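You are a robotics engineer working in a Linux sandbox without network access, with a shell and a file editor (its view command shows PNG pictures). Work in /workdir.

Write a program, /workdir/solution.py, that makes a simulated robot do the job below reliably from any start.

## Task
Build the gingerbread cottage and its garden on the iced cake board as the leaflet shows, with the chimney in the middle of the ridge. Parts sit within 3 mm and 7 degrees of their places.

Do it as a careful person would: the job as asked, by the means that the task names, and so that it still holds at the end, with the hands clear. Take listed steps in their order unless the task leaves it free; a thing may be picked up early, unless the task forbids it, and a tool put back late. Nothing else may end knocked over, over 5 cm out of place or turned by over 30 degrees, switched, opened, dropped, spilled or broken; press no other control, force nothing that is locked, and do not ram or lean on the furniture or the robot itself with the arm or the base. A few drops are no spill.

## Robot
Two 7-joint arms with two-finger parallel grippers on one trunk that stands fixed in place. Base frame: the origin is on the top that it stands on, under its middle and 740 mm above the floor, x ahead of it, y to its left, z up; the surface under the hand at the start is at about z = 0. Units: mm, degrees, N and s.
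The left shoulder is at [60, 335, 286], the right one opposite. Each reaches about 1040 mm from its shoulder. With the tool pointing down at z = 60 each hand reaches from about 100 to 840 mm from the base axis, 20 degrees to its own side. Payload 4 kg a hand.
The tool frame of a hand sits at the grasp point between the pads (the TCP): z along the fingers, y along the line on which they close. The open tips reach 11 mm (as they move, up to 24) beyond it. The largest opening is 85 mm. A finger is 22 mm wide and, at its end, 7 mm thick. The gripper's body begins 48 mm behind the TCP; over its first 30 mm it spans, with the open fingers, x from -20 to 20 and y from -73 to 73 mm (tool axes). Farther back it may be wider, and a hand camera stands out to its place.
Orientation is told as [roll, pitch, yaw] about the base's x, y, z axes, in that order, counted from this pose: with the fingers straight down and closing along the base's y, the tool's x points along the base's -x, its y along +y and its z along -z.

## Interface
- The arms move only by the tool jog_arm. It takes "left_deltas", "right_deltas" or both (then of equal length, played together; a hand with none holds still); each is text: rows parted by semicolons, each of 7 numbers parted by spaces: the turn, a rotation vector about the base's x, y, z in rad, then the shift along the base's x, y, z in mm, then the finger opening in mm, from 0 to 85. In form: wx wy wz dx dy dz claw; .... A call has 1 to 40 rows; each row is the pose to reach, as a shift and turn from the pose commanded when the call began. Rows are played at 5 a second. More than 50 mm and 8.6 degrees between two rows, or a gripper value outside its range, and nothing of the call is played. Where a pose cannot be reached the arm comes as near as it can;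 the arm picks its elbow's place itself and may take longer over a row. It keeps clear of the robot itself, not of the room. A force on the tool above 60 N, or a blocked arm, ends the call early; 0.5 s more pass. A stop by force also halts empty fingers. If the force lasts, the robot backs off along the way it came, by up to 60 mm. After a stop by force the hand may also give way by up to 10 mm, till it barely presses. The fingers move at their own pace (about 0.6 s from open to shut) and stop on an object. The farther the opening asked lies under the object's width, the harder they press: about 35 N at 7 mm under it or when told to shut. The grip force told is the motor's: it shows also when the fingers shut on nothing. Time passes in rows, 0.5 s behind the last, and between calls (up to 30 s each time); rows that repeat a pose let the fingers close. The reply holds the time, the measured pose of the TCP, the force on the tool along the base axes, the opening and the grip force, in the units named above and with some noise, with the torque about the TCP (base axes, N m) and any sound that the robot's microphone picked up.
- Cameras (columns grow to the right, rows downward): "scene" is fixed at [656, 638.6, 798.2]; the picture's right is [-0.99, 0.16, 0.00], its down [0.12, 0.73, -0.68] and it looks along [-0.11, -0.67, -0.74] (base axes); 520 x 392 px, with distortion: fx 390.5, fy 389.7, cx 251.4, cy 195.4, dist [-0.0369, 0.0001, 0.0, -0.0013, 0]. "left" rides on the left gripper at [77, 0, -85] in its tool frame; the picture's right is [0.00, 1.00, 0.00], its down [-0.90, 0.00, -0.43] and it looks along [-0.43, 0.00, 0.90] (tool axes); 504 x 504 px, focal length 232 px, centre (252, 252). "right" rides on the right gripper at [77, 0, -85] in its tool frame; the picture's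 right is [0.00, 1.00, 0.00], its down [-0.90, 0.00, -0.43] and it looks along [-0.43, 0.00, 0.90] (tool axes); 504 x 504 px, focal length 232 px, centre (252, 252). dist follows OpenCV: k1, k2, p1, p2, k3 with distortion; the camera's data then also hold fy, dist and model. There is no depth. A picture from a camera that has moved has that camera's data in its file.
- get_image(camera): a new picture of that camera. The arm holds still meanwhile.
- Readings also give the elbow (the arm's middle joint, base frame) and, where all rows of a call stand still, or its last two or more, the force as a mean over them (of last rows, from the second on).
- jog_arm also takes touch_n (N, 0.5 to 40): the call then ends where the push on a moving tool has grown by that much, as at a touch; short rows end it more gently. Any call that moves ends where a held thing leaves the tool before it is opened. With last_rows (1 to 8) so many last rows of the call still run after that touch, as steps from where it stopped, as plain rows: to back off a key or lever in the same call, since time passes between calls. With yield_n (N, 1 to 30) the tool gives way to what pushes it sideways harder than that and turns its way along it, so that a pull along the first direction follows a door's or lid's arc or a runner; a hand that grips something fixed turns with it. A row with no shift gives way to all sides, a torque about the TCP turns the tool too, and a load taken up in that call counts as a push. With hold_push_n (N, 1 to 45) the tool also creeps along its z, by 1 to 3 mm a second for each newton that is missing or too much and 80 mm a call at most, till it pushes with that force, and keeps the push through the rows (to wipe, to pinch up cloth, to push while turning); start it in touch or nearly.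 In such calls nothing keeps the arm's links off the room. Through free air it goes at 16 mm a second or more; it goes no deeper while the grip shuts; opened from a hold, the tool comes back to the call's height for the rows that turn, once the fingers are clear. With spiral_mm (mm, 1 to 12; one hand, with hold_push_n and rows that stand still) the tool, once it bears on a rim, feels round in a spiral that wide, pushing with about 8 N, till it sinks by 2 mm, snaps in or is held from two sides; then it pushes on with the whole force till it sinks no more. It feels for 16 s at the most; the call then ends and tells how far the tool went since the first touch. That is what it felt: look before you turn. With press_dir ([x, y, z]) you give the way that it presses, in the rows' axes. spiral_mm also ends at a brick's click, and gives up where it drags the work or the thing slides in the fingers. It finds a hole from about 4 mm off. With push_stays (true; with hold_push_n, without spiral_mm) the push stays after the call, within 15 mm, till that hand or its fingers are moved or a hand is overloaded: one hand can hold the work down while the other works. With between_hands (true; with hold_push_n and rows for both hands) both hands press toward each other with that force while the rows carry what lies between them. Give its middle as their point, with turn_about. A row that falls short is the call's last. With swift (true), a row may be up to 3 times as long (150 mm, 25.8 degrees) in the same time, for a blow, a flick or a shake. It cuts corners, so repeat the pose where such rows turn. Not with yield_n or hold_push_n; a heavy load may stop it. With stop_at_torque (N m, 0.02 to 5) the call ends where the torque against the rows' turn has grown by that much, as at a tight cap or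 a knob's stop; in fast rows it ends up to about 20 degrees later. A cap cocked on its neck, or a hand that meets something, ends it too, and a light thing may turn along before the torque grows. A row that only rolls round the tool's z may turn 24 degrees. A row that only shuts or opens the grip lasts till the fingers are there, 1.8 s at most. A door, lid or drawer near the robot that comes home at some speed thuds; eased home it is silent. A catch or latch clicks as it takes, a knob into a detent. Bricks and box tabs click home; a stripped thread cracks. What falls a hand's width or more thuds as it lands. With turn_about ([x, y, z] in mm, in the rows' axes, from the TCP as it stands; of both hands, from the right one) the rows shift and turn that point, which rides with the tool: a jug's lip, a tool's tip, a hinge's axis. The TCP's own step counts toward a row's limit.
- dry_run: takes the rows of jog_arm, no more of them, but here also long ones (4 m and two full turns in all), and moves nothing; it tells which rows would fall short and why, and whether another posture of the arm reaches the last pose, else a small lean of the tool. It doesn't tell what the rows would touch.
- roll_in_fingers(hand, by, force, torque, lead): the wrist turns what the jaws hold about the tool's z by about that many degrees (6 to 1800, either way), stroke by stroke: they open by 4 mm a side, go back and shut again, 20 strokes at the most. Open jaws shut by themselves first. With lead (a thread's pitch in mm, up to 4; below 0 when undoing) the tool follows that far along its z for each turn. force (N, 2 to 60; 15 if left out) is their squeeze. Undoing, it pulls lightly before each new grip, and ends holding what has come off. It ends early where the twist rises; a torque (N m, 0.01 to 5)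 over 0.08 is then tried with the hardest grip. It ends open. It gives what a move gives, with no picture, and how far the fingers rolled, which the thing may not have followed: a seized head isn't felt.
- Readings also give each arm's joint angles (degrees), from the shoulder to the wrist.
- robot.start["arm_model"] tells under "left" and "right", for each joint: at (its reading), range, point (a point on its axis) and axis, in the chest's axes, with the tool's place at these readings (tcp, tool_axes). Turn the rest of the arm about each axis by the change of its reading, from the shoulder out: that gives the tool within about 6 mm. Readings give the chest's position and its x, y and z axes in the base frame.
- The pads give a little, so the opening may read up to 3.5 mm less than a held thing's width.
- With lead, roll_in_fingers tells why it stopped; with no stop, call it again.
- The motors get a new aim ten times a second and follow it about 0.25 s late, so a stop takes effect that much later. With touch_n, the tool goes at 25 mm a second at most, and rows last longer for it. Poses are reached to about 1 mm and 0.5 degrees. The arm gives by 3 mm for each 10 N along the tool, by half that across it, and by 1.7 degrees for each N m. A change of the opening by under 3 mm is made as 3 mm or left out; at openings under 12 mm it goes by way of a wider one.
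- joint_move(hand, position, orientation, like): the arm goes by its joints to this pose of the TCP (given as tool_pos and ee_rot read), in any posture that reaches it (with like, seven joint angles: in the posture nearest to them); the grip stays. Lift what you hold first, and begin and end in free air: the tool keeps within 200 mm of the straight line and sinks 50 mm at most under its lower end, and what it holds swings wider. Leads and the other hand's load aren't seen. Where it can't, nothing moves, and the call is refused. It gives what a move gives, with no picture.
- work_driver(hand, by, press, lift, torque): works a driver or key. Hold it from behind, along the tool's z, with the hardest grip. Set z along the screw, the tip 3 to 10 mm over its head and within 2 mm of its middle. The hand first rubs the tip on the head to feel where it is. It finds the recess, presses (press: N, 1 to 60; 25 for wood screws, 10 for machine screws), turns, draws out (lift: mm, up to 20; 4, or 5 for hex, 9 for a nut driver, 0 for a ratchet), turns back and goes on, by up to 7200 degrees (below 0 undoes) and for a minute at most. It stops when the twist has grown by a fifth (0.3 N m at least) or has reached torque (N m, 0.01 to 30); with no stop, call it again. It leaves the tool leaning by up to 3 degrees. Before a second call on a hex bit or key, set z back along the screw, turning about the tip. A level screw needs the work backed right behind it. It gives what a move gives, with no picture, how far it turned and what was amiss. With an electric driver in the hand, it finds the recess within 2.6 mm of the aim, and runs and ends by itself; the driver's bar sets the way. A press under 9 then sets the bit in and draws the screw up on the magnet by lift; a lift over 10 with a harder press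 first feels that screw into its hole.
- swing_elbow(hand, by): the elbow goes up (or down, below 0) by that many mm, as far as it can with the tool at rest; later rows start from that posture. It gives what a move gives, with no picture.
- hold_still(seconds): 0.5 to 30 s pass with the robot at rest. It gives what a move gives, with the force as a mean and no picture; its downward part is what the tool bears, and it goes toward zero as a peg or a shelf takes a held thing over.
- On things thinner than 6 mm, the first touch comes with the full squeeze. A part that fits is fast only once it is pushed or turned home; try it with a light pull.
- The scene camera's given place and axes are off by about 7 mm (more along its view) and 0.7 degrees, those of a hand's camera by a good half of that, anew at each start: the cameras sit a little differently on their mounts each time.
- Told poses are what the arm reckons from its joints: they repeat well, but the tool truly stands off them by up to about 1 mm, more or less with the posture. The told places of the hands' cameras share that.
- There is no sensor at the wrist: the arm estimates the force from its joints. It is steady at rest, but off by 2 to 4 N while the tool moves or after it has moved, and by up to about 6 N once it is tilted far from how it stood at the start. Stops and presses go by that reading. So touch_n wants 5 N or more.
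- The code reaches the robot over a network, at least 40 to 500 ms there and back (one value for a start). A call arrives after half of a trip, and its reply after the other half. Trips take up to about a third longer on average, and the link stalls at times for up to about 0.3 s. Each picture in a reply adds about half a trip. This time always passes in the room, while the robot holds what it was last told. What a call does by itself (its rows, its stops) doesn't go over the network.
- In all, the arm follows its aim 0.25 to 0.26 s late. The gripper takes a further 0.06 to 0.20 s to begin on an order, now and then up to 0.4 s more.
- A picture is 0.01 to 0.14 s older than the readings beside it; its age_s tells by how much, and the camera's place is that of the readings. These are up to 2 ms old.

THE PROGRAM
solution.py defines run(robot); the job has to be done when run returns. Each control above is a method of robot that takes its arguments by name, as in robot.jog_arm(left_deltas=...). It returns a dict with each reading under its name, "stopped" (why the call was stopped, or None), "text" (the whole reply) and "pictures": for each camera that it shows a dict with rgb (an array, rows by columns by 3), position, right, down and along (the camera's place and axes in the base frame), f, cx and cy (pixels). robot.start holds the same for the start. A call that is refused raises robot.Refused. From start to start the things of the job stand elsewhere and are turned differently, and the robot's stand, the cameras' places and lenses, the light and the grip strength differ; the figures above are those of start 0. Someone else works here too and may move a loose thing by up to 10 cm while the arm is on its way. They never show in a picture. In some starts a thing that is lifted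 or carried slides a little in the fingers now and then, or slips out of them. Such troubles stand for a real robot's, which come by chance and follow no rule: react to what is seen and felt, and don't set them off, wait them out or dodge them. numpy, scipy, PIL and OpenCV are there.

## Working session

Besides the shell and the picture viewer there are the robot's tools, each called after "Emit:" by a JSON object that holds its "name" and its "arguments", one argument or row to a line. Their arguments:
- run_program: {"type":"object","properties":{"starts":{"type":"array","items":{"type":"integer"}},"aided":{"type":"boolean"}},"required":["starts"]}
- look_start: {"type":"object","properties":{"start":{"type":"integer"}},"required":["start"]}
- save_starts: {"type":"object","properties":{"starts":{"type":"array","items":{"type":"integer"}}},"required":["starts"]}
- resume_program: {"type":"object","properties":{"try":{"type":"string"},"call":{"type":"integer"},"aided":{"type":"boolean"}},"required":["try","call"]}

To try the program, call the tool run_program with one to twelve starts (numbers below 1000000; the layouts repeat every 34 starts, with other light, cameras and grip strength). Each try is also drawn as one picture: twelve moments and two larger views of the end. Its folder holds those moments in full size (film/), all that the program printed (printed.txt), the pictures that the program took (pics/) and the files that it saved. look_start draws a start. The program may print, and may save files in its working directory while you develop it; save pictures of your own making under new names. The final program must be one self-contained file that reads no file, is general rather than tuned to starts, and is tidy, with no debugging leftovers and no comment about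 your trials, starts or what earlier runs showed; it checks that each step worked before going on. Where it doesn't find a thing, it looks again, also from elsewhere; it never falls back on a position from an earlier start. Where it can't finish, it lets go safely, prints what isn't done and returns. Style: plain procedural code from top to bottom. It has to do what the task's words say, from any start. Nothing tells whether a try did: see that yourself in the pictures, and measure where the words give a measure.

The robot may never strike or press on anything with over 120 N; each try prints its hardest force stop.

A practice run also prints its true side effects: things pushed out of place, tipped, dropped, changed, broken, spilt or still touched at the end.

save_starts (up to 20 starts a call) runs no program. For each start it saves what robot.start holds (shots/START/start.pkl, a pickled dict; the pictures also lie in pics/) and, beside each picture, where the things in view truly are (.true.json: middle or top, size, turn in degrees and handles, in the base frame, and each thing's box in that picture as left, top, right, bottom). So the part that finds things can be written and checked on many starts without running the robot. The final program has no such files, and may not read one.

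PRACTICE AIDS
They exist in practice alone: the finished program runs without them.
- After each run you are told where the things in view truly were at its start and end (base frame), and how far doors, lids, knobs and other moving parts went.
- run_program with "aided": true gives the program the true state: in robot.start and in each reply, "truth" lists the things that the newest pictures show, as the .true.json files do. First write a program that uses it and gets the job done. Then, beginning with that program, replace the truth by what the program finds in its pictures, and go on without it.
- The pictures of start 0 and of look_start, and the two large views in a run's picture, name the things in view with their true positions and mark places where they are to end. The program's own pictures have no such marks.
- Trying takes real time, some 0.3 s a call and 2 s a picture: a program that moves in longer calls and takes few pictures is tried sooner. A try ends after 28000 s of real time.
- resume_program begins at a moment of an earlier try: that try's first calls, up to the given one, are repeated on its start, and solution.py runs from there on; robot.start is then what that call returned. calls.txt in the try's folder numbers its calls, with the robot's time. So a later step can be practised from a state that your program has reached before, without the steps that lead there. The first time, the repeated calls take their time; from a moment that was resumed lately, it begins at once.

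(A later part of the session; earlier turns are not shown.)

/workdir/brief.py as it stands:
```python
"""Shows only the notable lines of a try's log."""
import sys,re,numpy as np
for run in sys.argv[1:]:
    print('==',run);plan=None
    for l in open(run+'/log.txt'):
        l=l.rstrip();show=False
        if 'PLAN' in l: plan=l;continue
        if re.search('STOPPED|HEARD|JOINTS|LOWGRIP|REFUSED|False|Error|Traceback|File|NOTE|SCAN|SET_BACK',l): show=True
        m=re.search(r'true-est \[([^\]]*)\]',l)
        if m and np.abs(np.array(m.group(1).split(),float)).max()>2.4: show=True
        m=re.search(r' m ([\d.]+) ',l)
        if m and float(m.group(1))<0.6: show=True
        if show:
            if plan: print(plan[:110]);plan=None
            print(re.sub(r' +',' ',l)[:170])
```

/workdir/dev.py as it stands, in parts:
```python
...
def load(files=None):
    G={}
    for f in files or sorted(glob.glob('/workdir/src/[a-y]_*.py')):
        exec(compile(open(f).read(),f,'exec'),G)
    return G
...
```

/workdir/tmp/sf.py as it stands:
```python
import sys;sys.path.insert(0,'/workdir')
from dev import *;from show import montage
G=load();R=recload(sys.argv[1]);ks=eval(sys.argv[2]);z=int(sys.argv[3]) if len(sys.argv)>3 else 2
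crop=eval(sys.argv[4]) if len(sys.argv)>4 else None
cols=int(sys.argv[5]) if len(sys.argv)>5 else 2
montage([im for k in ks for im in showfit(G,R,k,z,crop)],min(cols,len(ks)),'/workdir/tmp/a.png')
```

```bash
cd /workdir; python3 check.py runs/014_start1; python3 brief.py runs/014_start1 | head -60; echo; grep -n -A200 "PLAN roof" runs/014_start8/log.txt | cut -c1-200 | sed 's/  */ /g' | head -90
```

```text
runs/014_start1 BAD roof slab: 3.2mm yaw 1 tilt 0  | worst 3.2 mm (roof slab), yaw 2, tilt 1 392 END real 1105
== runs/014_start1
5 fit 0 v 1 board m 0.28 [-0.46 7.89 2.85 0.29 -0.24 -0.07]
25 fit 12 v 10 chimney m 0.27 [ 0.04 0.86 -0.02 -0.02 0. -2.76] true-est [ 253.6 -101.6 9. ] yaw 27 tilt 0
63 PLAN door gable ('right', 'board', 'tilt 0 w 7.0 cost 3') t 166.9 real 180
76 SCAN door gable gain 2.8 [-0. 1. -0.]
128 PLAN roof slab ('right', 'board', 'tilt 0 w 7.0 cost 11') t 311.6 real 369
139 SCAN window gable gain 2.8 [-0. -1.2 1.5]
142 fit 86 v 45 door gable m 0.57 [ 0.13 -0.16 -0. 0.08 0.02 0.11] true-est [-1.2 0.5 1.4] yaw 0 tilt 0
144 fit 90 v 46 door gable m 0.56 [ 0.09 -0.08 -0.01 -0. 0.01 -0.04] true-est [-1.3 0.3 1.4] yaw 0 tilt 0
150 PLAN chimney ('right', 'board', 'tilt 0 w 32 cost 8') t 355.5 real 432
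172 SCAN chimney gain 4.5 [-1. -1. 2.]
172 fit 102 v 52 chimney m 0.95 [-0.01 -0.13 -0.35 0.28 -1.02 -0.17] true-est [-0.4 1.1 3.3] yaw 0 tilt 0
172 stands False [-0.99 -0.35 -2.93 0.73 0.87 -0.23] true-est [-0.4 1.1 3.3] yaw 0 tilt 0
174 fit 104 v 53 chimney m 0.97 [ 1.46 0.41 0.02 -0.1 -0.12 0.1 ] true-est [-1.8 1.1 3.3] yaw -0 tilt 0
174 stands False [ 0.43 0.09 -2.92 0.62 0.75 -0.12] true-est [-1.8 1.1 3.3] yaw -0 tilt 0
176 fit 106 v 54 chimney m 0.94 [ 0.31 -0.21 -0.19 -0.46 0.06 0.03] true-est [-2.5 1.2 3.3] yaw 0 tilt 0
176 stands False [ 0.75 0.05 -3.12 0.16 0.81 -0.09] true-est [-2.5 1.2 3.3] yaw 0 tilt 0
176 INSPECT False
176 PLAN chimney ('right', 'board', 'tilt 0 w 24 cost 3') t 401.3 real 482
178 fit 108 v 55 chimney m 0.91 [-0.92 0.94 0.72 -0.98 -0.52 -0.03] true-est [-0.4 0.3 2.9] yaw -0 tilt 0
195 fit 111 v 57 chimney m 0.61 [-1.33 0.11 -1.01 -0.34 0.16 -0.04] true-est [0.7 1. 2.9] yaw -0 tilt 1
195 SCAN chimney gain 5.7 [ 2. -5. -3.]
195 fit 112 v 57 chimney m 0.82 [ 0.68 0.11 -0.6 0.32 -0.46 -0.09] true-est [-1.1 1. -2.7] yaw -0 tilt 1
195 watch True slid [-0.44 -0.19 6.63 -0.01 3.3 0.11] off [-0.5 -0.45 24.51 0.04 3.28 0.01] aside -0.0 true-est [-1.1 1. -2.7] yaw -0 tilt 1 F 2.8
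197 fit 114 v 58 chimney m 0.63 [ 0.05 0.07 -0.02 0.34 -0. -0.06] true-est [-1.1 0.6 -3. ] yaw -0 tilt 4
197 SCAN chimney gain 2.1 [ 0. -1. -0.]
197 watch True slid [-0.39 -0.12 6.66 0.33 3.3 0.15] off [ 0.4 0.06 17.72 0.22 -0.04 0.06] aside 0.0 true-est [-1.1 0.6 -3. ] yaw -0 tilt 4 F 2.3
199 fit 116 v 59 chimney m 0.55 [ 0.01 0.1 -0.03 -0.07 0.02 -0.01] true-est [-0.3 0.3 -2.6] yaw -0 tilt 4
199 SCAN chimney gain 17.2 [-2. 6. 2.]
199 fit 117 v 59 chimney m 0.90 [ 0.03 0.03 0.13 0.3 2.39 -0.01] true-est [1.5 0.4 3.3] yaw -0 tilt 4
199 watch True slid [-0.78 -0.15 0.72 0.56 -1.1 0.19] off [ 2.17 1.34 15.27 -0.55 -4.23 0.42] aside -0.0 true-est [1.5 0.4 3.3] yaw -0 tilt 4 F 2.8
201 fit 119 v 60 chimney m 0.95 [ 0.03 0.07 -0.13 0.2 0.02 -0.03] true-est [1.3 1.3 3. ] yaw -1 tilt 1
201 watch True slid [-0.73 -0.11 0.85 0.76 -1.12 0.22] off [-1.26 -0.53 16.68 0.57 -0.02 -0.07] aside 0.0 true-est [1.3 1.3 3. ] yaw -1 tilt 1 F 2.9
204 fit 121 v 61 chimney m 0.98 [-0.01 0.03 -0.02 0.08 0.02 0.02] true-est [1.3 1.5 2.7] yaw 0 tilt 1
204 watch True slid [-0.74 -0.1 0.86 0.84 -1.14 0.2 ] off [ 1.31 -0.1 2.99 -0.36 0.1 0.39] aside 0.0 true-est [1.3 1.5 2.7] yaw 0 tilt 1 F 3.0
205 LOWER False
207 fit 123 v 62 chimney m 0.98 [ 0.04 0.01 -0.01 0.03 0.02 0. ] true-est [0.7 1.2 2.6] yaw -1 tilt 1
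207 watch True slid [-0.68 -0.09 0.87 0.87 -1.16 0.2 ] off [ 0.13 -1.15 18.1 -0.36 0.01 -0.13] aside -0.0 true-est [0.7 1.2 2.6] yaw -1 tilt 1 F 2.9
210 SET_BACK None
210 PUT False
236 PLAN lower tree half ('left', 'board', 'tilt 0 w 7.0 cost 5') t 506.2 real 642
240 SCAN lower tree half gain 3.4 [0. 1. 0.]
347 PLAN fence ('right', 'board', 'tilt 0 w 7.0 cost 7') t 739.9 real 964
366 fit 197 v 103 board m 0.52 [-0.24 0.06 -0.37 -0.04 0.08 -0.06]
366 fit 198 v 103 board m 0.52 [ 3.77 1.64 -0.33 -0.06 0.08 -0.17]

223:180 PLAN roof slab ('left', 'board', 'tilt 0 w 7.0 cost 1') t 483.7 real 558
224-182 fit 130 v 63 rack m 0.79 [-0.23 0.18 -0.63 0.17 0.29 0.01] 
225-182 fit 131 v 63 roof slab m 0.88 [-0.32 0.12 -0.05 0.49 -0.04 -0.12] true-est [-1. -0.6 0.3] yaw 1 tilt 0
226-185 squeeze True 6.5 6.8 4.6
227-186 fit 132 v 64 rack m 0.73 [-0.03 -0.17 -0.2 0.08 0.17 -0.1 ] 
228-187 TAKE True
229-189 fit 133 v 65 board m 0.82 [-0.12 -0.03 0.19 0.03 0.18 0.29] 
230-189 fit 134 v 65 roof slab m 0.96 [ 0.13 -0.15 0.09 -0.23 -0.03 -0.02] true-est [ 1.1 -0.9 -1.2] yaw -0 tilt 33
231-189 fit 135 v 65 door gable m 0.80 [-0.54 0.03 0.01 -0.07 -0.02 0.04] true-est [-0.8 -0.9 1.3] yaw -0 tilt 0
232-189 fit 136 v 65 window gable m 0.84 [-0.29 0.17 -0.01 0.13 -0.01 -0.18] true-est [-1. -1.4 1.1] yaw -1 tilt 0
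233-189 watch True slid [ 0.08 -0.19 -0.08 -0.23 0.03 0.02] off [ -0.32 -11.43 18.68 -0.02 0.43 -0.08] aside -0.5 true-est [ 1.1 -0.9 -1.2] yaw -0 tilt 33 F 4.5
234-189 HOVER True
235-192 fit 137 v 66 board m 0.75 [ 0.28 0.05 0.08 -0.04 0.14 -0.11] 
236-192 fit 138 v 66 roof slab m 0.93 [ 0.01 -0.1 0.05 -0.19 -0.03 0.1 ] true-est [ 0.9 -0.8 -1.3] yaw -0 tilt 33
237-192 fit 139 v 66 door gable m 0.75 [-0.25 0.1 0.02 0.11 -0.03 -0.14] true-est [-0.8 -1. 1.4] yaw 0 tilt 0
238-192 fit 140 v 66 window gable m 0.69 [-0.31 0.06 -0. 0.06 0. 0.09] true-est [-1.1 -1.5 1.3] yaw -1 tilt 0
239-192 watch True slid [ 0.04 -0.37 -0.13 -0.42 0.06 -0.09] off [-0.44 -3.84 5. -0.25 0.48 -0.05] aside -0.6 true-est [ 0.9 -0.8 -1.3] yaw -0 tilt 33 F 4.0
240-194 fit 141 v 67 board m 0.77 [-0.28 -0.25 -0.12 -0.07 0.18 -0.02] 
241-194 fit 142 v 67 roof slab m 0.90 [ 0.01 0.13 0.04 -0.02 -0.04 -0.09] true-est [ 0.1 -0.5 -0.6] yaw 0 tilt 33
242-194 fit 143 v 67 door gable m 0.75 [-0.12 0.03 0.02 0.11 0.01 0.05] true-est [-0.5 -0.8 1.6] yaw 0 tilt 0
243-194 fit 144 v 67 window gable m 0.80 [-0.18 -0.03 -0.01 0.06 -0. 0.06] true-est [-0.7 -1.2 1.6] yaw -1 tilt 0
244-194 SCAN window gable gain 2.3 [0. 0.3 0.9]
245-194 watch True slid [-0.01 -0.53 -0.17 -0.44 0.1 0. ] off [ 0.51 -1.51 0.42 -0.39 -0.14 0.24] aside -0.5 true-est [ 0.1 -0.5 -0.6] yaw 0 tilt 33 F 4.5
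246-194 LOWER True
247-198 PUT True
248-200 fit 145 v 68 board m 0.66 [ 0.01 0.09 -0.04 0.17 0.04 0.17] 
249-200 fit 146 v 68 roof slab m 0.88 [-1.07 0.79 -1.7 0.51 0.38 -0.53] true-est [ 1. -1.1 0.5] yaw -0 tilt 45
250-200 stands True [-0.78 0.4 -1.7 0.51 0.38 -0.53] true-est [ 1. -1.1 0.5] yaw -0 tilt 45
251-200 INSPECT True
252:200 PLAN roof slab ('left', 'board', 'tilt 0 w 7.0 cost 11') t 528.6 real 616
253-202 fit 147 v 69 rack m 0.84 [ 0.53 0.35 -0.61 -0.2 0.37 0.03] 
254-202 fit 148 v 69 roof slab m 0.88 [ 0.18 -0.29 -0.1 -0.28 0.14 0.02] true-est [-1.5 -0.4 0.3] yaw 1 tilt 0
255-205 squeeze True 6.5 7.1 3.8
256-206 fit 149 v 70 rack m 0.81 [ 0.54 0.24 -0.1 -0.09 0.41 -0.03] 
257-207 TAKE True
258-209 fit 150 v 71 board m 0.77 [ 0.35 0.54 0.45 0.44 -0.23 -0.35] 
259-209 fit 151 v 71 roof slab m 0.88 [-0.2 -0.29 0.02 0.01 -0.03 -0.07] true-est [-1.7 1.3 -0.1] yaw 0 tilt 25
260-209 fit 152 v 71 door gable m 0.53 [ 0.21 0.3 -0. -0.7 0.03 0.1 ] true-est [-0.7 -1.6 1. ] yaw 0 tilt 0
261-209 SCAN door gable gain 2.1 [ 0.3 -0.9 0.9]
262-209 fit 153 v 71 window gable m 0.37 [ 0.01 -0.01 -0. 0.01 -0. 0.07] true-est [-0.9 -1.4 0.2] yaw -0 tilt 0
263-209 watch True slid [ 0.25 -0.3 -0.03 -0.01 -0.03 0.07] off [ 1.19 -8.26 18.99 0.21 -0.23 0.51] aside 1.0 true-est [-1.7 1.3 -0.1] yaw 0 tilt 25 F 4.0
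264-209 HOVER True
265-212 fit 154 v 72 board m 0.78 [-0.02 -0.12 0.24 0.38 -0.19 -0.02] 
266-212 fit 155 v 72 roof slab m 0.83 [0.2 0.03 0.01 1.42 0.1 0.01] true-est [-1.6 1.3 0.2] yaw -0 tilt 27
267-212 fit 156 v 72 door gable m 0.65 [ 0.36 -0.08 -0.03 0.05 0.03 -0.15] true-est [-0.3 -2.1 1.2] yaw -1 tilt 0
268-212 fit 157 v 72 window gable m 0.38 [ 0.06 0.1 0. -0.04 0.01 -0.05] true-est [-0.3 -0.7 0.5] yaw -0 tilt 0
269-212 SCAN window gable gain 2.1 [0.6 0. 1.2]
270-212 watch True slid [-0.11 -2.36 -0.01 -1.43 0.08 0.05] off [-1.44 -5.97 8.77 -1.9 0.37 0.21] aside 0.9 true-est [-1.6 1.3 0.2] yaw -0 tilt 27 F 4.5
271-213 LOWER False
272-215 fit 158 v 73 board m 0.83 [ 0.03 -0.04 0.14 0.22 -0.13 0.04] 
273-215 fit 159 v 73 roof slab m 0.84 [ 0.05 0.05 0.01 -0.78 0.02 -0.06] true-est [-1.7 0.9 0.2] yaw -0 tilt 24
274-215 fit 160 v 73 door gable m 0.60 [-0.06 -0.02 -0.02 -0.02 -0.04 0.1 ] true-est [-1.1 -1.5 1.4] yaw -1 tilt 0
275-215 SCAN door gable gain 2.2 [-0.3 -2.1 0. ]
276-215 fit 161 v 73 window gable m 0.36 [ 0. 0.03 -0. -0.01 -0. 0.03] true-est [-0.3 -0.7 0.9] yaw -0 tilt 0
277-215 SCAN window gable gain 2.0 [ 0. -2.4 0. ]
278-215 watch True slid [-0.19 -1.16 -0.04 -0.65 0.1 0.1 ] off [ 0.94 -7.11 17.19 1.12 -0.58 -0.3 ] aside 2.0 true-est [-1.7 0.9 0.2] yaw -0 tilt 24 F 4.3
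279-217 fit 162 v 74 board m 0.82 [ 0.24 0.25 0.41 0.28 -0.12 -0.01] 
280-217 fit 163 v 74 roof slab m 0.82 [-0.01 -0.13 0.01 -0.11 0.02 0.08] true-est [-1.8 0.8 0. ] yaw -0 tilt 25
281-217 fit 164 v 74 door gable m 0.71 [ 0.02 -0.05 -0.02 -0.13 -0.04 -0.07] true-est [-1.3 -1.7 1.1] yaw -1 tilt 0
282-217 fit 165 v 74 window gable m 0.46 [-0.07 0.14 0.01 -0.05 0. 0.01] true-est [-0.5 -1. 0.5] yaw -0 tilt 0
283-217 SCAN window gable gain 2.5 [-0. -3. 0.3]
284-217 watch True slid [-0.21 -1.12 -0.05 -0.53 0.12 0.01] off [-0.31 -9.24 19.58 0.19 0.15 0.01] aside 2.0 true-est [-1.8 0.8 0. ] yaw -0 tilt 25 F 4.2
285-217 HOVER True
286-220 fit 166 v 75 board m 0.80 [-0.13 -0.27 0.23 0.25 -0.1 0. ] 
287-220 fit 167 v 75 roof slab m 0.90 [-0.02 0.06 -0.01 -0.06 -0. -0.07] true-est [-1.9 1. 0.7] yaw -0 tilt 25
288-220 fit 168 v 75 door gable m 0.75 [ 0.13 0.06 -0.03 -0. -0.06 -0.02] true-est [-1.3 -1.5 1.3] yaw -1 tilt 0
289-220 fit 169 v 75 window gable m 0.08 [ 0.07 -0.03 -0. 0.01 -0.01 0.06] true-est [-0.4 -0.8 0.7] yaw -0 tilt 0
290-220 watch True slid [-0.19 -0.98 -0.04 -0.47 0.12 0.08] off [-0.14 -1.89 6.09 0.24 0.13 0.05] aside 2.0 true-est [-1.9 1. 0.7] yaw -0 tilt 25 F 4.5
291-222 fit 170 v 76 board m 0.80 [-0.01 0.02 0. 0.22 -0.11 0.01] 
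292-222 fit 171 v 76 roof slab m 0.84 [-0.03 0.01 -0.01 0.01 0.03 0.04] true-est [-1.6 1.5 0.5] yaw -0 tilt 25
293-222 fit 172 v 76 door gable m 0.64 [ 0.11 0.19 -0.04 -0.04 -0.06 0.09] true-est [-0.7 -1.1 1.6] yaw 0 tilt 0
294-222 SCAN door gable gain 4.3 [-0.6 -1.8 0.6]
295-222 fit 173 v 76 door gable m 0.84 [ 0.36 0.18 0.43 -0.23 -0.44 -0.04] true-est [-0.5 -1.4 3. ] yaw 0 tilt 0
296-222 fit 174 v 76 window gable m 0.18 [0. 0.03 0. 0. 0. 0.02] true-est [-0.3 -0.9 1. ] yaw -0 tilt 0
297-222 SCAN window gable gain 2.9 [ 0.6 -1.8 0.3]
298-222 watch True slid [-0.2 -0.98 -0.04 -0.48 0.15 0.04] off [ 0.07 -1.11 0.77 -0.38 -0.07 -0.09] aside 2.3 true-est [-1.6 1.5 0.5] yaw -0 tilt 25 F 4.6
299-222 LOWER True
300-226 PUT True
301-228 fit 175 v 77 board m 0.71 [-0.01 0.22 0.23 0.1 -0.07 -0.1 ] 
302-228 fit 176 v 77 roof slab m 0.85 [ 1.53 1.74 -0.95 -0.11 0.3 -0.4 ] true-est [-1. -0.3 1.6] yaw 0 tilt 45
303-228 SCAN roof slab gain 6.6 [ 0. -1. 0.]
304-228 fit 177 v 77 roof slab m 0.86 [ 0.06 0.49 0.54 0.02 -0.06 -0.06] true-est [-1. -0.8 2.1] yaw 0 tilt 45
305-228 stands False [ 1.78 2.29 -1.41 -0.09 0.24 -0.47] true-est [-1. -0.8 2.1] yaw 0 tilt 45
306-230 fit 178 v 78 board m 0.92 [ 0.26 0.18 0.31 0.25 -0.2 -0.11] 
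307-230 fit 179 v 78 roof slab m 0.93 [ 0.17 0.45 0.3 0.29 -0.1 -0.04] true-est [-1. -0.7 1.7] yaw 0 tilt 45
308-230 stands False [ 1.87 2.52 -1.11 0.2 0.13 -0.51] true-est [-1. -0.7 1.7] yaw 0 tilt 45
309-232 fit 180 v 79 board m 0.94 [ 0.08 -0.22 0.72 0.25 -0.04 -0.04] 
310-232 fit 181 v 79 roof slab m 0.86 [ 0.01 0.31 0.23 -0.04 0.05 0.08] true-est [-0.8 -0.6 1.5] yaw 0 tilt 45
311-232 stands False [ 1.93 2.86 -0.88 0.16 0.19 -0.43] true-est [-0.8 -0.6 1.5] yaw 0 tilt 45
312-232 INSPECT False
```

```bash
cd /workdir && grep -E "PLAN|watch|stands|CALIB" runs/014_start1/log.txt | sed 's/  */ /g' | cut -c1-190 | head -44; python3 tmp/sf.py runs/014_start1 "[102,104,106]" 3 "(150,100,354,330)" 3
```

```text
11 CALIB right [-0.04 0.33 3.21 -0.02 0.33 -0.01]
21 CALIB left [-2.7 -2.86 9.55 -0.12 0.01 0. ]
27 PLAN wall ('left', 'board', 'tilt 0 w 7.0 cost 1') t 94.1 real 84
36 watch True slid [ 0.05 -0.13 0.05 -0.23 0.01 0.07] off [ 0.89 -0.81 15.81 -0.35 -0. 0.3 ] aside -0.0 true-est [-1.1 1.6 0.5] yaw -0 tilt 0 F 2.8
39 watch True slid [ 0.15 0. -0. -0.24 -0.04 0.08] off [-0.24 0.32 0.46 -0.03 0.27 -0.2 ] aside -0.0 true-est [-1.1 1.7 0.7] yaw 0 tilt 0 F 3.0
43 stands True [-0.21 0.36 -0.95 -0.42 0.13 -0.2 ] true-est [-1. 1.8 1.1] yaw 0 tilt 0
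43 PLAN wall ('right', 'board', 'tilt 0 w 7.0 cost 4') t 126.9 real 126
56 watch True slid [ 0.1 0.22 0.04 0.63 -0.14 -0.27] off [ 1.89 -0.09 16.01 0.45 0.12 -0.5 ] aside 0.0 true-est [0.4 1.3 1.2] yaw 0 tilt 1 F 2.3
59 watch True slid [ 0.05 0.35 0.2 0.75 -0.06 -0.35] off [-0.2 0.22 0.37 -0.14 0.27 -0.13] aside -0.0 true-est [0.4 0.7 0.9] yaw 0 tilt 0 F 1.9
63 stands True [-0.06 0.02 -0.23 0.05 -0.2 0. ] true-est [0.4 1.2 0.9] yaw -0 tilt 0
63 PLAN door gable ('right', 'board', 'tilt 0 w 7.0 cost 3') t 166.9 real 180
73 watch True slid [ 0.41 0.65 -0.21 0.04 -0.04 0.05] off [ 0.47 -0.07 64.85 0.33 0.47 -0.01] aside -0.0 true-est [-1.3 -0.6 -0. ] yaw -0 tilt 1 F 3.1
76 watch True slid [ 0.58 0.25 -0.45 -0.28 -0.09 0.02] off [-0.05 -0.3 49.83 -0.43 0.13 -0.06] aside -0.0 true-est [-1.5 0.1 1. ] yaw 0 tilt 0 F 3.3
78 watch True slid [ 0.65 0.24 -0.77 -0.3 -0.15 0.08] off [ 0.29 0.61 20.67 -0.25 -0.25 -0.01] aside -0.0 true-est [-1.3 -0.5 0.6] yaw -0 tilt 0 F 3.1
80 watch True slid [ 0.69 0.4 -1.39 -0.2 -0.15 0.21] off [-0.18 -0.27 -0.63 -0.44 0.1 0.07] aside 0.0 true-est [-1.4 -0.1 1.9] yaw -0 tilt 0 F 3.3
84 stands True [-0.41 -1.01 -1.44 0.22 -0.11 -0.11] true-est [-1. 0. 1.6] yaw 0 tilt 0
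84 PLAN window gable ('left', 'board', 'tilt 0 w 7.0 cost 6') t 215.4 real 241
95 watch True slid [ 0.35 -0.24 -0.28 -0.32 -0.12 -0.05] off [ 0.2 -1.54 65.18 -0.11 -0.27 0.09] aside 0.0 true-est [-1.6 -1.1 1. ] yaw -0 tilt 0 F 3.4
98 watch True slid [ 0.44 -0.09 -0.46 -0.25 -0.12 0.05] off [ 0.15 0.65 49.46 -0.07 -0.28 0.18] aside -0.0 true-est [-1.3 -1.5 1.6] yaw -0 tilt 0 F 3.5
100 watch True slid [ 0.39 0.09 -0.44 -0.15 -0.12 0.1 ] off [ 1.01 -0.02 21.11 0.03 -0.34 0.25] aside 0.0 true-est [-1.4 -0.5 1. ] yaw -0 tilt 0 F 4.6
102 watch True slid [ 0.44 -0.66 -0.67 -0.61 -0.08 0.02] off [-0.42 -0.18 -0.46 -0.3 0.27 -0.23] aside 0.0 true-est [-1.7 -0.7 1.7] yaw 0 tilt 0 F 3.3
106 stands True [-0.3 0.29 -0.63 0.14 -0.08 -0.25] true-est [-1. -1.2 0.9] yaw 0 tilt 0
106 PLAN roof slab ('left', 'board', 'tilt 12 w 7.0 cost 7') t 260.5 real 302
117 watch True slid [-0.11 0.01 -0.08 0.1 0.02 -0.06] off [ 0.05 -10.55 19.09 0.36 0.14 -0.28] aside 0.1 true-est [ 0.2 -1.5 -1.4] yaw 0 tilt 33 F 3.6
120 watch True slid [-0.14 0.05 -0.17 0.14 0.04 -0.01] off [-0.26 -3.39 5.1 0.04 -0.09 0.01] aside -0.2 true-est [ 0.8 -1.5 -0.5] yaw -0 tilt 33 F 3.2
122 watch True slid [-0.18 0.09 -0.23 0.18 0.06 0.03] off [ 0.68 0.13 0.43 -0.01 -0.12 0.03] aside -0.3 true-est [ 1. -0.8 -0.3] yaw -0 tilt 33 F 3.1
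128 stands True [ 0.01 0.38 -0.94 0.33 0.03 -0.09] true-est [ 0.3 -1.9 0.2] yaw -0 tilt 45
128 PLAN roof slab ('right', 'board', 'tilt 0 w 7.0 cost 11') t 311.6 real 369
139 watch True slid [-0.2 -0.42 -0.08 -0.05 -0.09 -0.15] off [ 0.92 -8.78 18.6 -0.14 0.23 -0.35] aside -0.8 true-est [0.7 0.4 0.2] yaw 0 tilt 25 F 2.9
142 watch True slid [-0.17 -0.43 -0.19 -0.02 -0.14 -0.13] off [ 0.21 -2.99 5.65 -0.01 -0.04 0.12] aside -0.9 true-est [0.9 0.6 0.7] yaw -0 tilt 25 F 2.7
144 watch True slid [-0.22 -0.36 -0.29 0.04 -0.14 -0.13] off [ 0.63 -0.29 0.45 -0.03 -0.01 0.16] aside -1.0 true-est [0.3 0.5 0.5] yaw -0 tilt 25 F 3.1
150 stands True [-0.06 0.49 -0.65 0.44 -0. -0.19] true-est [0.3 0.2 1.5] yaw -0 tilt 45
150 PLAN chimney ('right', 'board', 'tilt 0 w 32 cost 8') t 355.5 real 432
165 watch True slid [ 0.6 -0.43 -0.35 0.19 -0.54 -0.01] off [ 0.38 -0.35 16.72 -0.14 -0.7 0.03] aside 0.0 true-est [-1.2 0.7 1.6] yaw -0 tilt 0 F 3.0
168 watch True slid [ 0.51 -0.55 -0.69 0.44 -0.21 0.07] off [-0.25 -0.07 0.28 0.14 0.31 0.12] aside 0.0 true-est [-1.2 1.8 2. ] yaw -0 tilt 0 F 2.7
172 stands False [-0.99 -0.35 -2.93 0.73 0.87 -0.23] true-est [-0.4 1.1 3.3] yaw 0 tilt 0
174 stands False [ 0.43 0.09 -2.92 0.62 0.75 -0.12] true-est [-1.8 1.1 3.3] yaw -0 tilt 0
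176 stands False [ 0.75 0.05 -3.12 0.16 0.81 -0.09] true-est [-2.5 1.2 3.3] yaw 0 tilt 0
176 PLAN chimney ('right', 'board', 'tilt 0 w 24 cost 3') t 401.3 real 482
195 watch True slid [-0.44 -0.19 6.63 -0.01 3.3 0.11] off [-0.5 -0.45 24.51 0.04 3.28 0.01] aside -0.0 true-est [-1.1 1. -2.7] yaw -0 tilt 1 F 2.8
197 watch True slid [-0.39 -0.12 6.66 0.33 3.3 0.15] off [ 0.4 0.06 17.72 0.22 -0.04 0.06] aside 0.0 true-est [-1.1 0.6 -3. ] yaw -0 tilt 4 F 2.3
199 watch True slid [-0.78 -0.15 0.72 0.56 -1.1 0.19] off [ 2.17 1.34 15.27 -0.55 -4.23 0.42] aside -0.0 true-est [1.5 0.4 3.3] yaw -0 tilt 4 F 2.8
201 watch True slid [-0.73 -0.11 0.85 0.76 -1.12 0.22] off [-1.26 -0.53 16.68 0.57 -0.02 -0.07] aside 0.0 true-est [1.3 1.3 3. ] yaw -1 tilt 1 F 2.9
204 watch True slid [-0.74 -0.1 0.86 0.84 -1.14 0.2 ] off [ 1.31 -0.1 2.99 -0.36 0.1 0.39] aside 0.0 true-est [1.3 1.5 2.7] yaw 0 tilt 1 F 3.0
```

View /workdir/tmp/a.png

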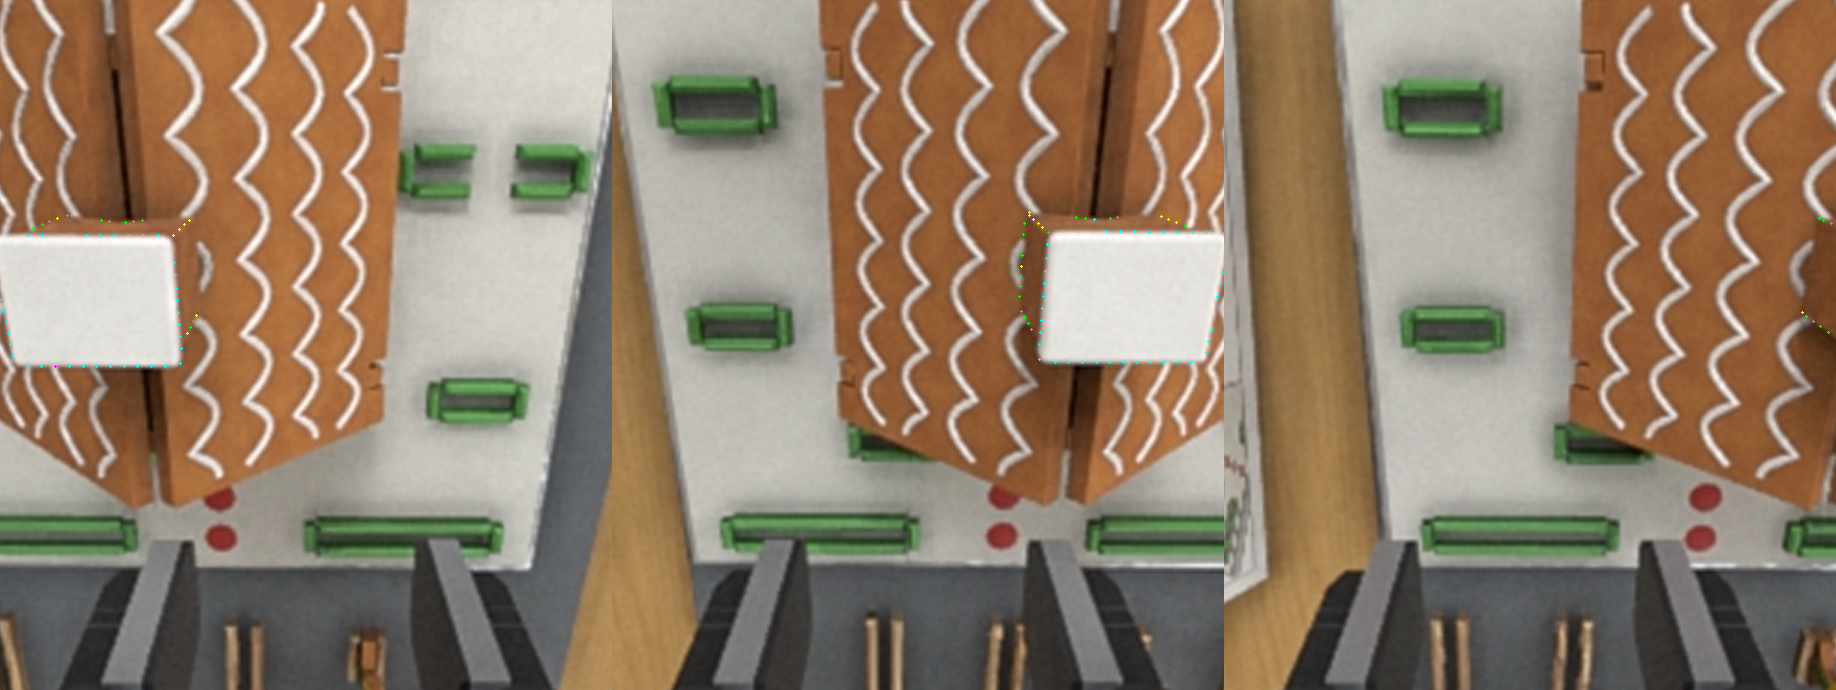

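```bash
cd /workdir && cat > tmp/hist.py <<'E'
"""history of true poses: hist.py run name [from call] [to call]"""
import sys,pickle
R=pickle.load(open(sys.argv[1]+'/rec.pkl','rb'));last=None
a=int(sys.argv[3]) if len(sys.argv)>3 else 0;b=int(sys.argv[4]) if len(sys.argv)>4 else 9999
for c,T in R['truth']:
    if not (a<=c<=b or c==-1 and b==9999): continue
    s=[(tuple(int(x) for x in t['centre']),int(t['yaw']),t.get('tilt')) for t in T if any(k in t['name'] for k in sys.argv[2].split(','))]
    if s and s!=last: print(c,*s);last=s
E
python3 tmp/hist.py runs/014_start1 slab,chimney 122 240 | cut -c1-150; python3 tmp/hist.py runs/014_start1 gable,wall 100 9999 | cut -c1-150 | head -20;  python3 tmp/hist.py runs/014_start8 slab,gable,wall,board 178 9999 | cut -c1-220 | tail -12
```

```text
122 ((444, -307, 53), 91, 0) ((454, -44, 113), -88, 33) ((502, 75, 29), -156, 0)
123 ((444, -307, 53), 91, 0) ((455, -44, 112), -88, 36) ((502, 75, 29), -156, 0)
124 ((444, -307, 53), 91, 0) ((454, -44, 112), -88, 35) ((502, 75, 29), -156, 0)
125 ((444, -307, 53), 91, 0) ((458, -43, 108), -88, 45) ((502, 75, 29), -156, 0)
135 ((444, -307, 53), 91, 1) ((458, -43, 108), -88, 45) ((502, 75, 29), -156, 0)
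137 ((444, -306, 73), 91, 0) ((458, -43, 108), -88, 45) ((502, 75, 29), -156, 0)
138 ((536, -40, 137), 92, 25) ((458, -43, 108), -88, 45) ((502, 75, 29), -156, 0)
140 ((536, -41, 139), 92, 25) ((458, -43, 108), -88, 45) ((502, 75, 29), -156, 0)
141 ((536, -41, 123), 92, 25) ((458, -43, 108), -88, 45) ((502, 75, 29), -156, 0)
143 ((536, -41, 117), 92, 25) ((458, -43, 108), -88, 45) ((502, 75, 29), -156, 0)
145 ((534, -41, 115), 92, 28) ((458, -43, 108), -88, 45) ((502, 75, 29), -156, 0)
146 ((531, -41, 113), 92, 34) ((458, -43, 108), -88, 45) ((502, 75, 29), -156, 0)
147 ((526, -41, 108), 92, 45) ((458, -43, 108), -88, 45) ((502, 75, 29), -156, 0)
162 ((526, -41, 108), 92, 45) ((458, -44, 108), -88, 45) ((502, 75, 29), -156, 0)
163 ((526, -41, 108), 92, 45) ((458, -44, 108), -88, 45) ((502, 76, 49), -156, 0)
164 ((526, -41, 108), 92, 45) ((458, -44, 108), -88, 45) ((492, -42, 173), -178, 0)
166 ((526, -41, 108), 92, 45) ((458, -44, 108), -88, 45) ((493, -41, 174), -178, 0)
167 ((526, -41, 108), 92, 45) ((458, -44, 108), -88, 45) ((492, -41, 156), -178, 1)
168 ((526, -41, 108), 92, 45) ((458, -44, 108), -88, 45) ((492, -41, 157), -178, 0)
169 ((526, -41, 108), 92, 45) ((458, -44, 108), -88, 45) ((492, -41, 155), -178, 0)
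181 ((526, -41, 108), 92, 45) ((458, -43, 108), -88, 45) ((492, -41, 155), -178, 0)
189 ((526, -41, 108), 92, 45) ((458, -43, 108), -88, 45) ((492, -40, 155), -178, 0)
190 ((526, -41, 108), 92, 45) ((458, -43, 108), -88, 45) ((492, -41, 155), -178, 0)
191 ((526, -41, 108), 92, 45) ((458, -43, 108), -88, 45) ((492, -40, 155), -178, 0)
193 ((526, -41, 108), 92, 45) ((458, -43, 108), -88, 45) ((492, -41, 175), -178, 0)
194 ((526, -41, 108), 92, 45) ((458, -43, 108), -88, 45) ((492, -42, 176), -178, 1)
196 ((526, -41, 108), 92, 45) ((458, -43, 108), -88, 45) ((492, -42, 169), -178, 4)
198 ((526, -45, 108), 93, 45) ((458, -44, 108), -87, 45) ((503, 77, 47), -156, 4)
200 ((526, -44, 108), 93, 45) ((458, -43, 108), -87, 45) ((502, 75, 48), -157, 1)
202 ((526, -45, 108), 93, 45) ((458, -43, 108), -87, 45) ((502, 75, 47), -157, 1)
203 ((526, -45, 108), 93, 45) ((458, -43, 108), -87, 45) ((504, 77, 34), -156, 1)
205 ((526, -44, 108), 93, 45) ((458, -42, 108), -87, 45) ((503, 74, 52), -157, 1)
206 ((526, -44, 108), 93, 45) ((458, -42, 108), -87, 45) ((503, 75, 49), -157, 1)
208 ((526, -45, 108), 93, 45) ((458, -43, 108), -87, 45) ((503, 77, 33), -157, 1)
209 ((526, -45, 108), 93, 45) ((458, -43, 108), -87, 45) ((503, 76, 29), -156, 0)
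210 ((526, -44, 108), 93, 45) ((458, -42, 108), -87, 45) ((503, 76, 29), -156, 0)
217 ((526, -44, 108), 93, 45) ((458, -42, 108), -87, 45) ((503, 77, 29), -156, 0)
227 ((526, -44, 108), 93, 45) ((458, -42, 108), -87, 45) ((503, 77, 50), -156, 0)
228 ((526, -44, 108), 93, 45) ((458, -42, 108), -87, 45) ((492, -42, 173), -178, 0)
230 ((526, -44, 108), 93, 45) ((458, -42, 108), -87, 45) ((493, -40, 175), -178, 1)
231 ((526, -44, 108), 93, 45) ((458, -42, 108), -87, 45) ((492, -40, 156), -178, 1)
232 ((526, -44, 108), 93, 45) ((458, -42, 108), -87, 45) ((492, -40, 157), -178, 1)
233 ((526, -44, 108), 93, 45) ((458, -42, 108), -87, 45) ((492, -40, 155), -177, 0)
100 ((533, -41, 52), 92, 0) ((453, -43, 52), 92, 0) ((494, -87, 80), 2, 0) ((492, 2, 102), 2, 0)
101 ((532, -41, 52), 92, 0) ((452, -44, 52), 92, 0) ((494, -87, 80), 2, 0) ((491, 2, 81), 2, 0)
103 ((532, -41, 52), 92, 0) ((452, -44, 52), 92, 0) ((494, -87, 80), 2, 0) ((491, 2, 80), 2, 0)
181 ((532, -41, 52), 92, 0) ((452, -44, 52), 92, 0) ((494, -86, 80), 2, 0) ((491, 2, 80), 2, 0)
193 ((532, -41, 52), 92, 0) ((452, -44, 52), 92, 0) ((494, -87, 80), 2, 0) ((491, 2, 80), 2, 0)
198 ((532, -42, 53), 92, 1) ((452, -44, 52), 92, 0) ((494, -88, 80), 1, 1) ((490, 0, 80), 1, 2)
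200 ((532, -42, 52), 92, 0) ((452, -44, 52), 92, 0) ((495, -87, 80), 1, 1) ((490, 1, 80), 1, 1)
203 ((532, -42, 53), 92, 1) ((452, -44, 52), 93, 0) ((495, -88, 80), 1, 1) ((490, 0, 80), 1, 1)
205 ((532, -42, 52), 92, 0) ((452, -43, 52), 92, 0) ((494, -86, 80), 1, 1) ((490, 2, 80), 1, 0)
208 ((532, -42, 52), 93, 0) ((452, -43, 52), 93, 0) ((494, -87, 80), 1, 1) ((490, 1, 80), 1, 1)
209 ((532, -42, 52), 93, 0) ((452, -43, 52), 93, 0) ((495, -87, 80), 1, 1) ((490, 1, 80), 1, 0)
210 ((532, -42, 52), 92, 0) ((452, -43, 52), 92, 0) ((495, -87, 80), 1, 1) ((490, 1, 80), 0, 0)
219 ((532, -42, 52), 92, 0) ((452, -43, 52), 92, 0) ((495, -87, 80), 1, 1) ((490, 2, 80), 0, 0)
252 ((532, -42, 52), 92, 0) ((452, -43, 52), 92, 0) ((495, -86, 80), 1, 1) ((490, 2, 80), 0, 0)
282 ((532, -42, 52), 92, 0) ((452, -43, 52), 92, 0) ((494, -86, 80), 1, 1) ((490, 2, 80), 0, 0)
210 ((456, 21, 20), 44, 0) ((454, 81, 52), 133, 0) ((396, 26, 52), -47, 0) ((454, 21, 80), 44, 0) ((394, 85, 80), 43, 0) ((457, 83, 138), 134, 26) ((400, 30, 108), -47, 45)
211 ((456, 21, 20), 44, 0) ((454, 81, 52), 133, 0) ((396, 26, 52), -47, 0) ((455, 21, 80), 43, 0) ((394, 86, 80), 43, 0) ((457, 82, 126), 133, 27) ((400, 30, 108), -47, 45)
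213 ((456, 21, 20), 44, 0) ((454, 81, 52), 133, 0) ((396, 26, 52), -47, 0) ((454, 21, 80), 43, 0) ((394, 86, 80), 43, 0) ((457, 83, 144), 133, 26) ((400, 30, 108), -47, 45)
214 ((456, 21, 20), 44, 0) ((454, 81, 52), 133, 0) ((396, 26, 52), -47, 0) ((454, 21, 80), 43, 0) ((394, 86, 80), 43, 0) ((455, 84, 135), 133, 24) ((400, 30, 108), -47, 45)
216 ((456, 21, 20), 44, 0) ((454, 81, 52), 133, 0) ((396, 26, 52), -47, 0) ((454, 21, 80), 43, 0) ((394, 86, 80), 43, 0) ((455, 84, 138), 133, 25) ((400, 30, 108), -47, 45)
217 ((456, 21, 20), 44, 0) ((454, 81, 52), 133, 0) ((396, 26, 52), -47, 0) ((454, 21, 80), 43, 0) ((394, 86, 80), 43, 0) ((456, 84, 138), 133, 25) ((400, 30, 108), -47, 45)
219 ((456, 21, 20), 44, 0) ((454, 81, 52), 133, 0) ((396, 26, 52), -47, 0) ((454, 21, 80), 43, 0) ((394, 86, 80), 43, 0) ((455, 83, 122), 133, 25) ((400, 30, 108), -47, 45)
220 ((456, 21, 20), 44, 0) ((454, 81, 52), 133, 0) ((396, 26, 52), -47, 0) ((454, 21, 80), 43, 0) ((394, 86, 80), 43, 0) ((455, 83, 123), 133, 25) ((400, 30, 108), -47, 45)
221 ((456, 21, 20), 44, 0) ((454, 81, 52), 133, 0) ((396, 26, 52), -47, 0) ((454, 22, 80), 44, 0) ((394, 86, 80), 43, 0) ((455, 84, 117), 133, 25) ((400, 30, 108), -47, 45)
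223 ((456, 21, 20), 44, 0) ((454, 81, 52), 133, 0) ((396, 26, 52), -47, 0) ((454, 21, 80), 44, 0) ((394, 86, 80), 43, 0) ((454, 83, 115), 133, 28) ((400, 30, 108), -47, 45)
224 ((456, 21, 20), 44, 0) ((454, 81, 52), 133, 0) ((396, 26, 52), -47, 0) ((454, 21, 80), 44, 0) ((394, 86, 80), 43, 0) ((451, 81, 113), 133, 34) ((400, 30, 108), -47, 45)
225 ((456, 21, 20), 44, 0) ((454, 81, 52), 133, 0) ((396, 26, 52), -47, 0) ((454, 21, 80), 44, 0) ((394, 86, 80), 43, 0) ((448, 78, 108), 133, 45) ((400, 30, 108), -47, 45)
```

```bash
cd /workdir && python3 brief.py runs/014_start8 | head -70 | cut -c1-200
```

```text
== runs/014_start8
30 fit 14 v 12 chimney m 0.04 [ 1.73 -0.35 -0.1 0. 0.01 0.26] true-est [24. 3.8 25.5] yaw -29 tilt 88
33 JOINTS right [-11.2, -0.6, -35.6, 120.5, -0.5, 60.1, -70.7]
34 fit 17 v 13 chimney m 0.00 [0. 0. 0. 0. 0. 0.] true-est [ 28.4 7.7 -117.3] yaw 79 tilt 88
35 JOINTS right [6.2, 0.7, -55.9, 119.9, 1.1, 59.8, -109.2]
36 fit 20 v 14 chimney m 0.22 [ 2.3 -0.68 -0.17 0.07 -0.01 2.42] true-est [ -19.2 512.1 -703.1] yaw 52 tilt 88
36 fit 21 v 14 chimney m 0.00 [ 0. -0. -0. 0. 0. 0.] true-est [ -2.2 -870.5 -63.8] yaw -5 tilt 88
40 fit 24 v 15 chimney m 0.53 [-0.29 1.02 0.03 0.01 -0.02 -4.34] true-est [-0.3 -0.2 0.7] yaw 0 tilt 88
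40 fit 25 v 15 chimney m 0.45 [ 0.14 -0.78 -0.08 -0.01 0. -1.58] true-est [ 1.1 -89.5 58.4] yaw -87 tilt 88
43 JOINTS right [-11.7, -33.9, -4.3, 132.1, -2.5, 81.9, -27.3]
62 fit 40 v 21 chimney m 0.05 [ 1.09 0.82 -0.09 -0.01 -0. -1.03] true-est [-528.2 1.9 94.3] yaw -76 tilt 88
64 fit 43 v 22 chimney m 0.20 [ 0.31 -0.07 -0. -0. -0.01 0.11] true-est [-5.2 4.2 6.1] yaw -89 tilt 88
67 JOINTS left [12.8, 60.9, -12.1, 2.3, 11.9, 116.8, 35.7]
72 fit 50 v 25 chimney m 0.04 [ 0.12 -0.02 -0.01 0. 0. 0.02] true-est [21.5 3.7 26.9] yaw -29 tilt 88
75 JOINTS right [-11.0, -0.5, -35.3, 120.5, -0.6, 59.9, -70.6]
76 fit 53 v 26 chimney m 0.00 [0. 0. 0. 0. 0. 0.] true-est [ 33.2 7.8 -120.1] yaw 79 tilt 88
77 JOINTS right [6.5, 0.7, -55.6, 120.0, 0.9, 59.9, -109.2]
78 fit 56 v 27 chimney m 0.28 [ 1.97 -0.79 -0.12 0.01 0.01 -1.71] true-est [ 3.7 -845.3 147.8] yaw 9 tilt 88
82 fit 60 v 28 chimney m 0.45 [-0.11 0.6 0.06 0.01 -0.02 0.63] true-est [ 1.7 -78.8 71.5] yaw -78 tilt 88
82 fit 61 v 28 chimney m 0.41 [ 0.32 -0.75 -0.09 -0.02 0.01 -0.31] true-est [ 1. -91. 54.6] yaw -88 tilt 88
84 fit 65 v 29 chimney m 0.47 [ 0.11 -0.37 -0.03 0.01 -0.02 1.1 ] true-est [ 1.7 -76.5 74.6] yaw -78 tilt 88
136 PLAN window gable ('left', 'board', 'tilt 0 w 7.0 cost 2') t 394.0 real 434
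156 stands False [ 0.23 1.12 -2.48 0.15 -0.08 -0. ] true-est [-0.5 -0.8 1.1] yaw -0 tilt 0
158 stands False [ 0.12 0.38 -3.52 -0.08 -0.49 0.19] true-est [-0.7 -0.2 1.4] yaw -1 tilt 0
160 stands False [-0.18 0.3 -3.24 -0.78 -0.2 -0.06] true-est [-0. 0.9 1.4] yaw -0 tilt 0
160 INSPECT False
160 PLAN window gable ('left', 'board', 'tilt 0 w 7.0 cost 2') t 442.9 real 496
169 fit 119 v 58 window gable m 0.87 [-0.14 -0.11 -0.25 0.6 0.06 0.07] true-est [-2.5 -0.5 2.9] yaw 1 tilt 0
169 watch True slid [ 0.04 -1.17 0.26 -0.6 0.06 -0.07] off [-0.78 -0.87 66.54 -0.52 0.2 -0.06] aside 0.0 true-est [-2.5 -0.5 2.9] yaw 1 tilt 0 F 3.8
180 PLAN roof slab ('left', 'board', 'tilt 0 w 7.0 cost 1') t 483.7 real 558
194 SCAN window gable gain 2.3 [0. 0.3 0.9]
200 PLAN roof slab ('left', 'board', 'tilt 0 w 7.0 cost 11') t 528.6 real 616
209 fit 152 v 71 door gable m 0.53 [ 0.21 0.3 -0. -0.7 0.03 0.1 ] true-est [-0.7 -1.6 1. ] yaw 0 tilt 0
209 SCAN door gable gain 2.1 [ 0.3 -0.9 0.9]
209 fit 153 v 71 window gable m 0.37 [ 0.01 -0.01 -0. 0.01 -0. 0.07] true-est [-0.9 -1.4 0.2] yaw -0 tilt 0
212 fit 157 v 72 window gable m 0.38 [ 0.06 0.1 0. -0.04 0.01 -0.05] true-est [-0.3 -0.7 0.5] yaw -0 tilt 0
212 SCAN window gable gain 2.1 [0.6 0. 1.2]
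213 LOWER False
215 SCAN door gable gain 2.2 [-0.3 -2.1 0. ]
215 fit 161 v 73 window gable m 0.36 [ 0. 0.03 -0. -0.01 -0. 0.03] true-est [-0.3 -0.7 0.9] yaw -0 tilt 0
215 SCAN window gable gain 2.0 [ 0. -2.4 0. ]
217 fit 165 v 74 window gable m 0.46 [-0.07 0.14 0.01 -0.05 0. 0.01] true-est [-0.5 -1. 0.5] yaw -0 tilt 0
217 SCAN window gable gain 2.5 [-0. -3. 0.3]
220 fit 169 v 75 window gable m 0.08 [ 0.07 -0.03 -0. 0.01 -0.01 0.06] true-est [-0.4 -0.8 0.7] yaw -0 tilt 0
222 SCAN door gable gain 4.3 [-0.6 -1.8 0.6]
222 fit 173 v 76 door gable m 0.84 [ 0.36 0.18 0.43 -0.23 -0.44 -0.04] true-est [-0.5 -1.4 3. ] yaw 0 tilt 0
222 fit 174 v 76 window gable m 0.18 [0. 0.03 0. 0. 0. 0.02] true-est [-0.3 -0.9 1. ] yaw -0 tilt 0
222 SCAN window gable gain 2.9 [ 0.6 -1.8 0.3]
228 SCAN roof slab gain 6.6 [ 0. -1. 0.]
228 stands False [ 1.78 2.29 -1.41 -0.09 0.24 -0.47] true-est [-1. -0.8 2.1] yaw 0 tilt 45
230 stands False [ 1.87 2.52 -1.11 0.2 0.13 -0.51] true-est [-1. -0.7 1.7] yaw 0 tilt 45
232 stands False [ 1.93 2.86 -0.88 0.16 0.19 -0.43] true-est [-0.8 -0.6 1.5] yaw 0 tilt 45
232 INSPECT False
```

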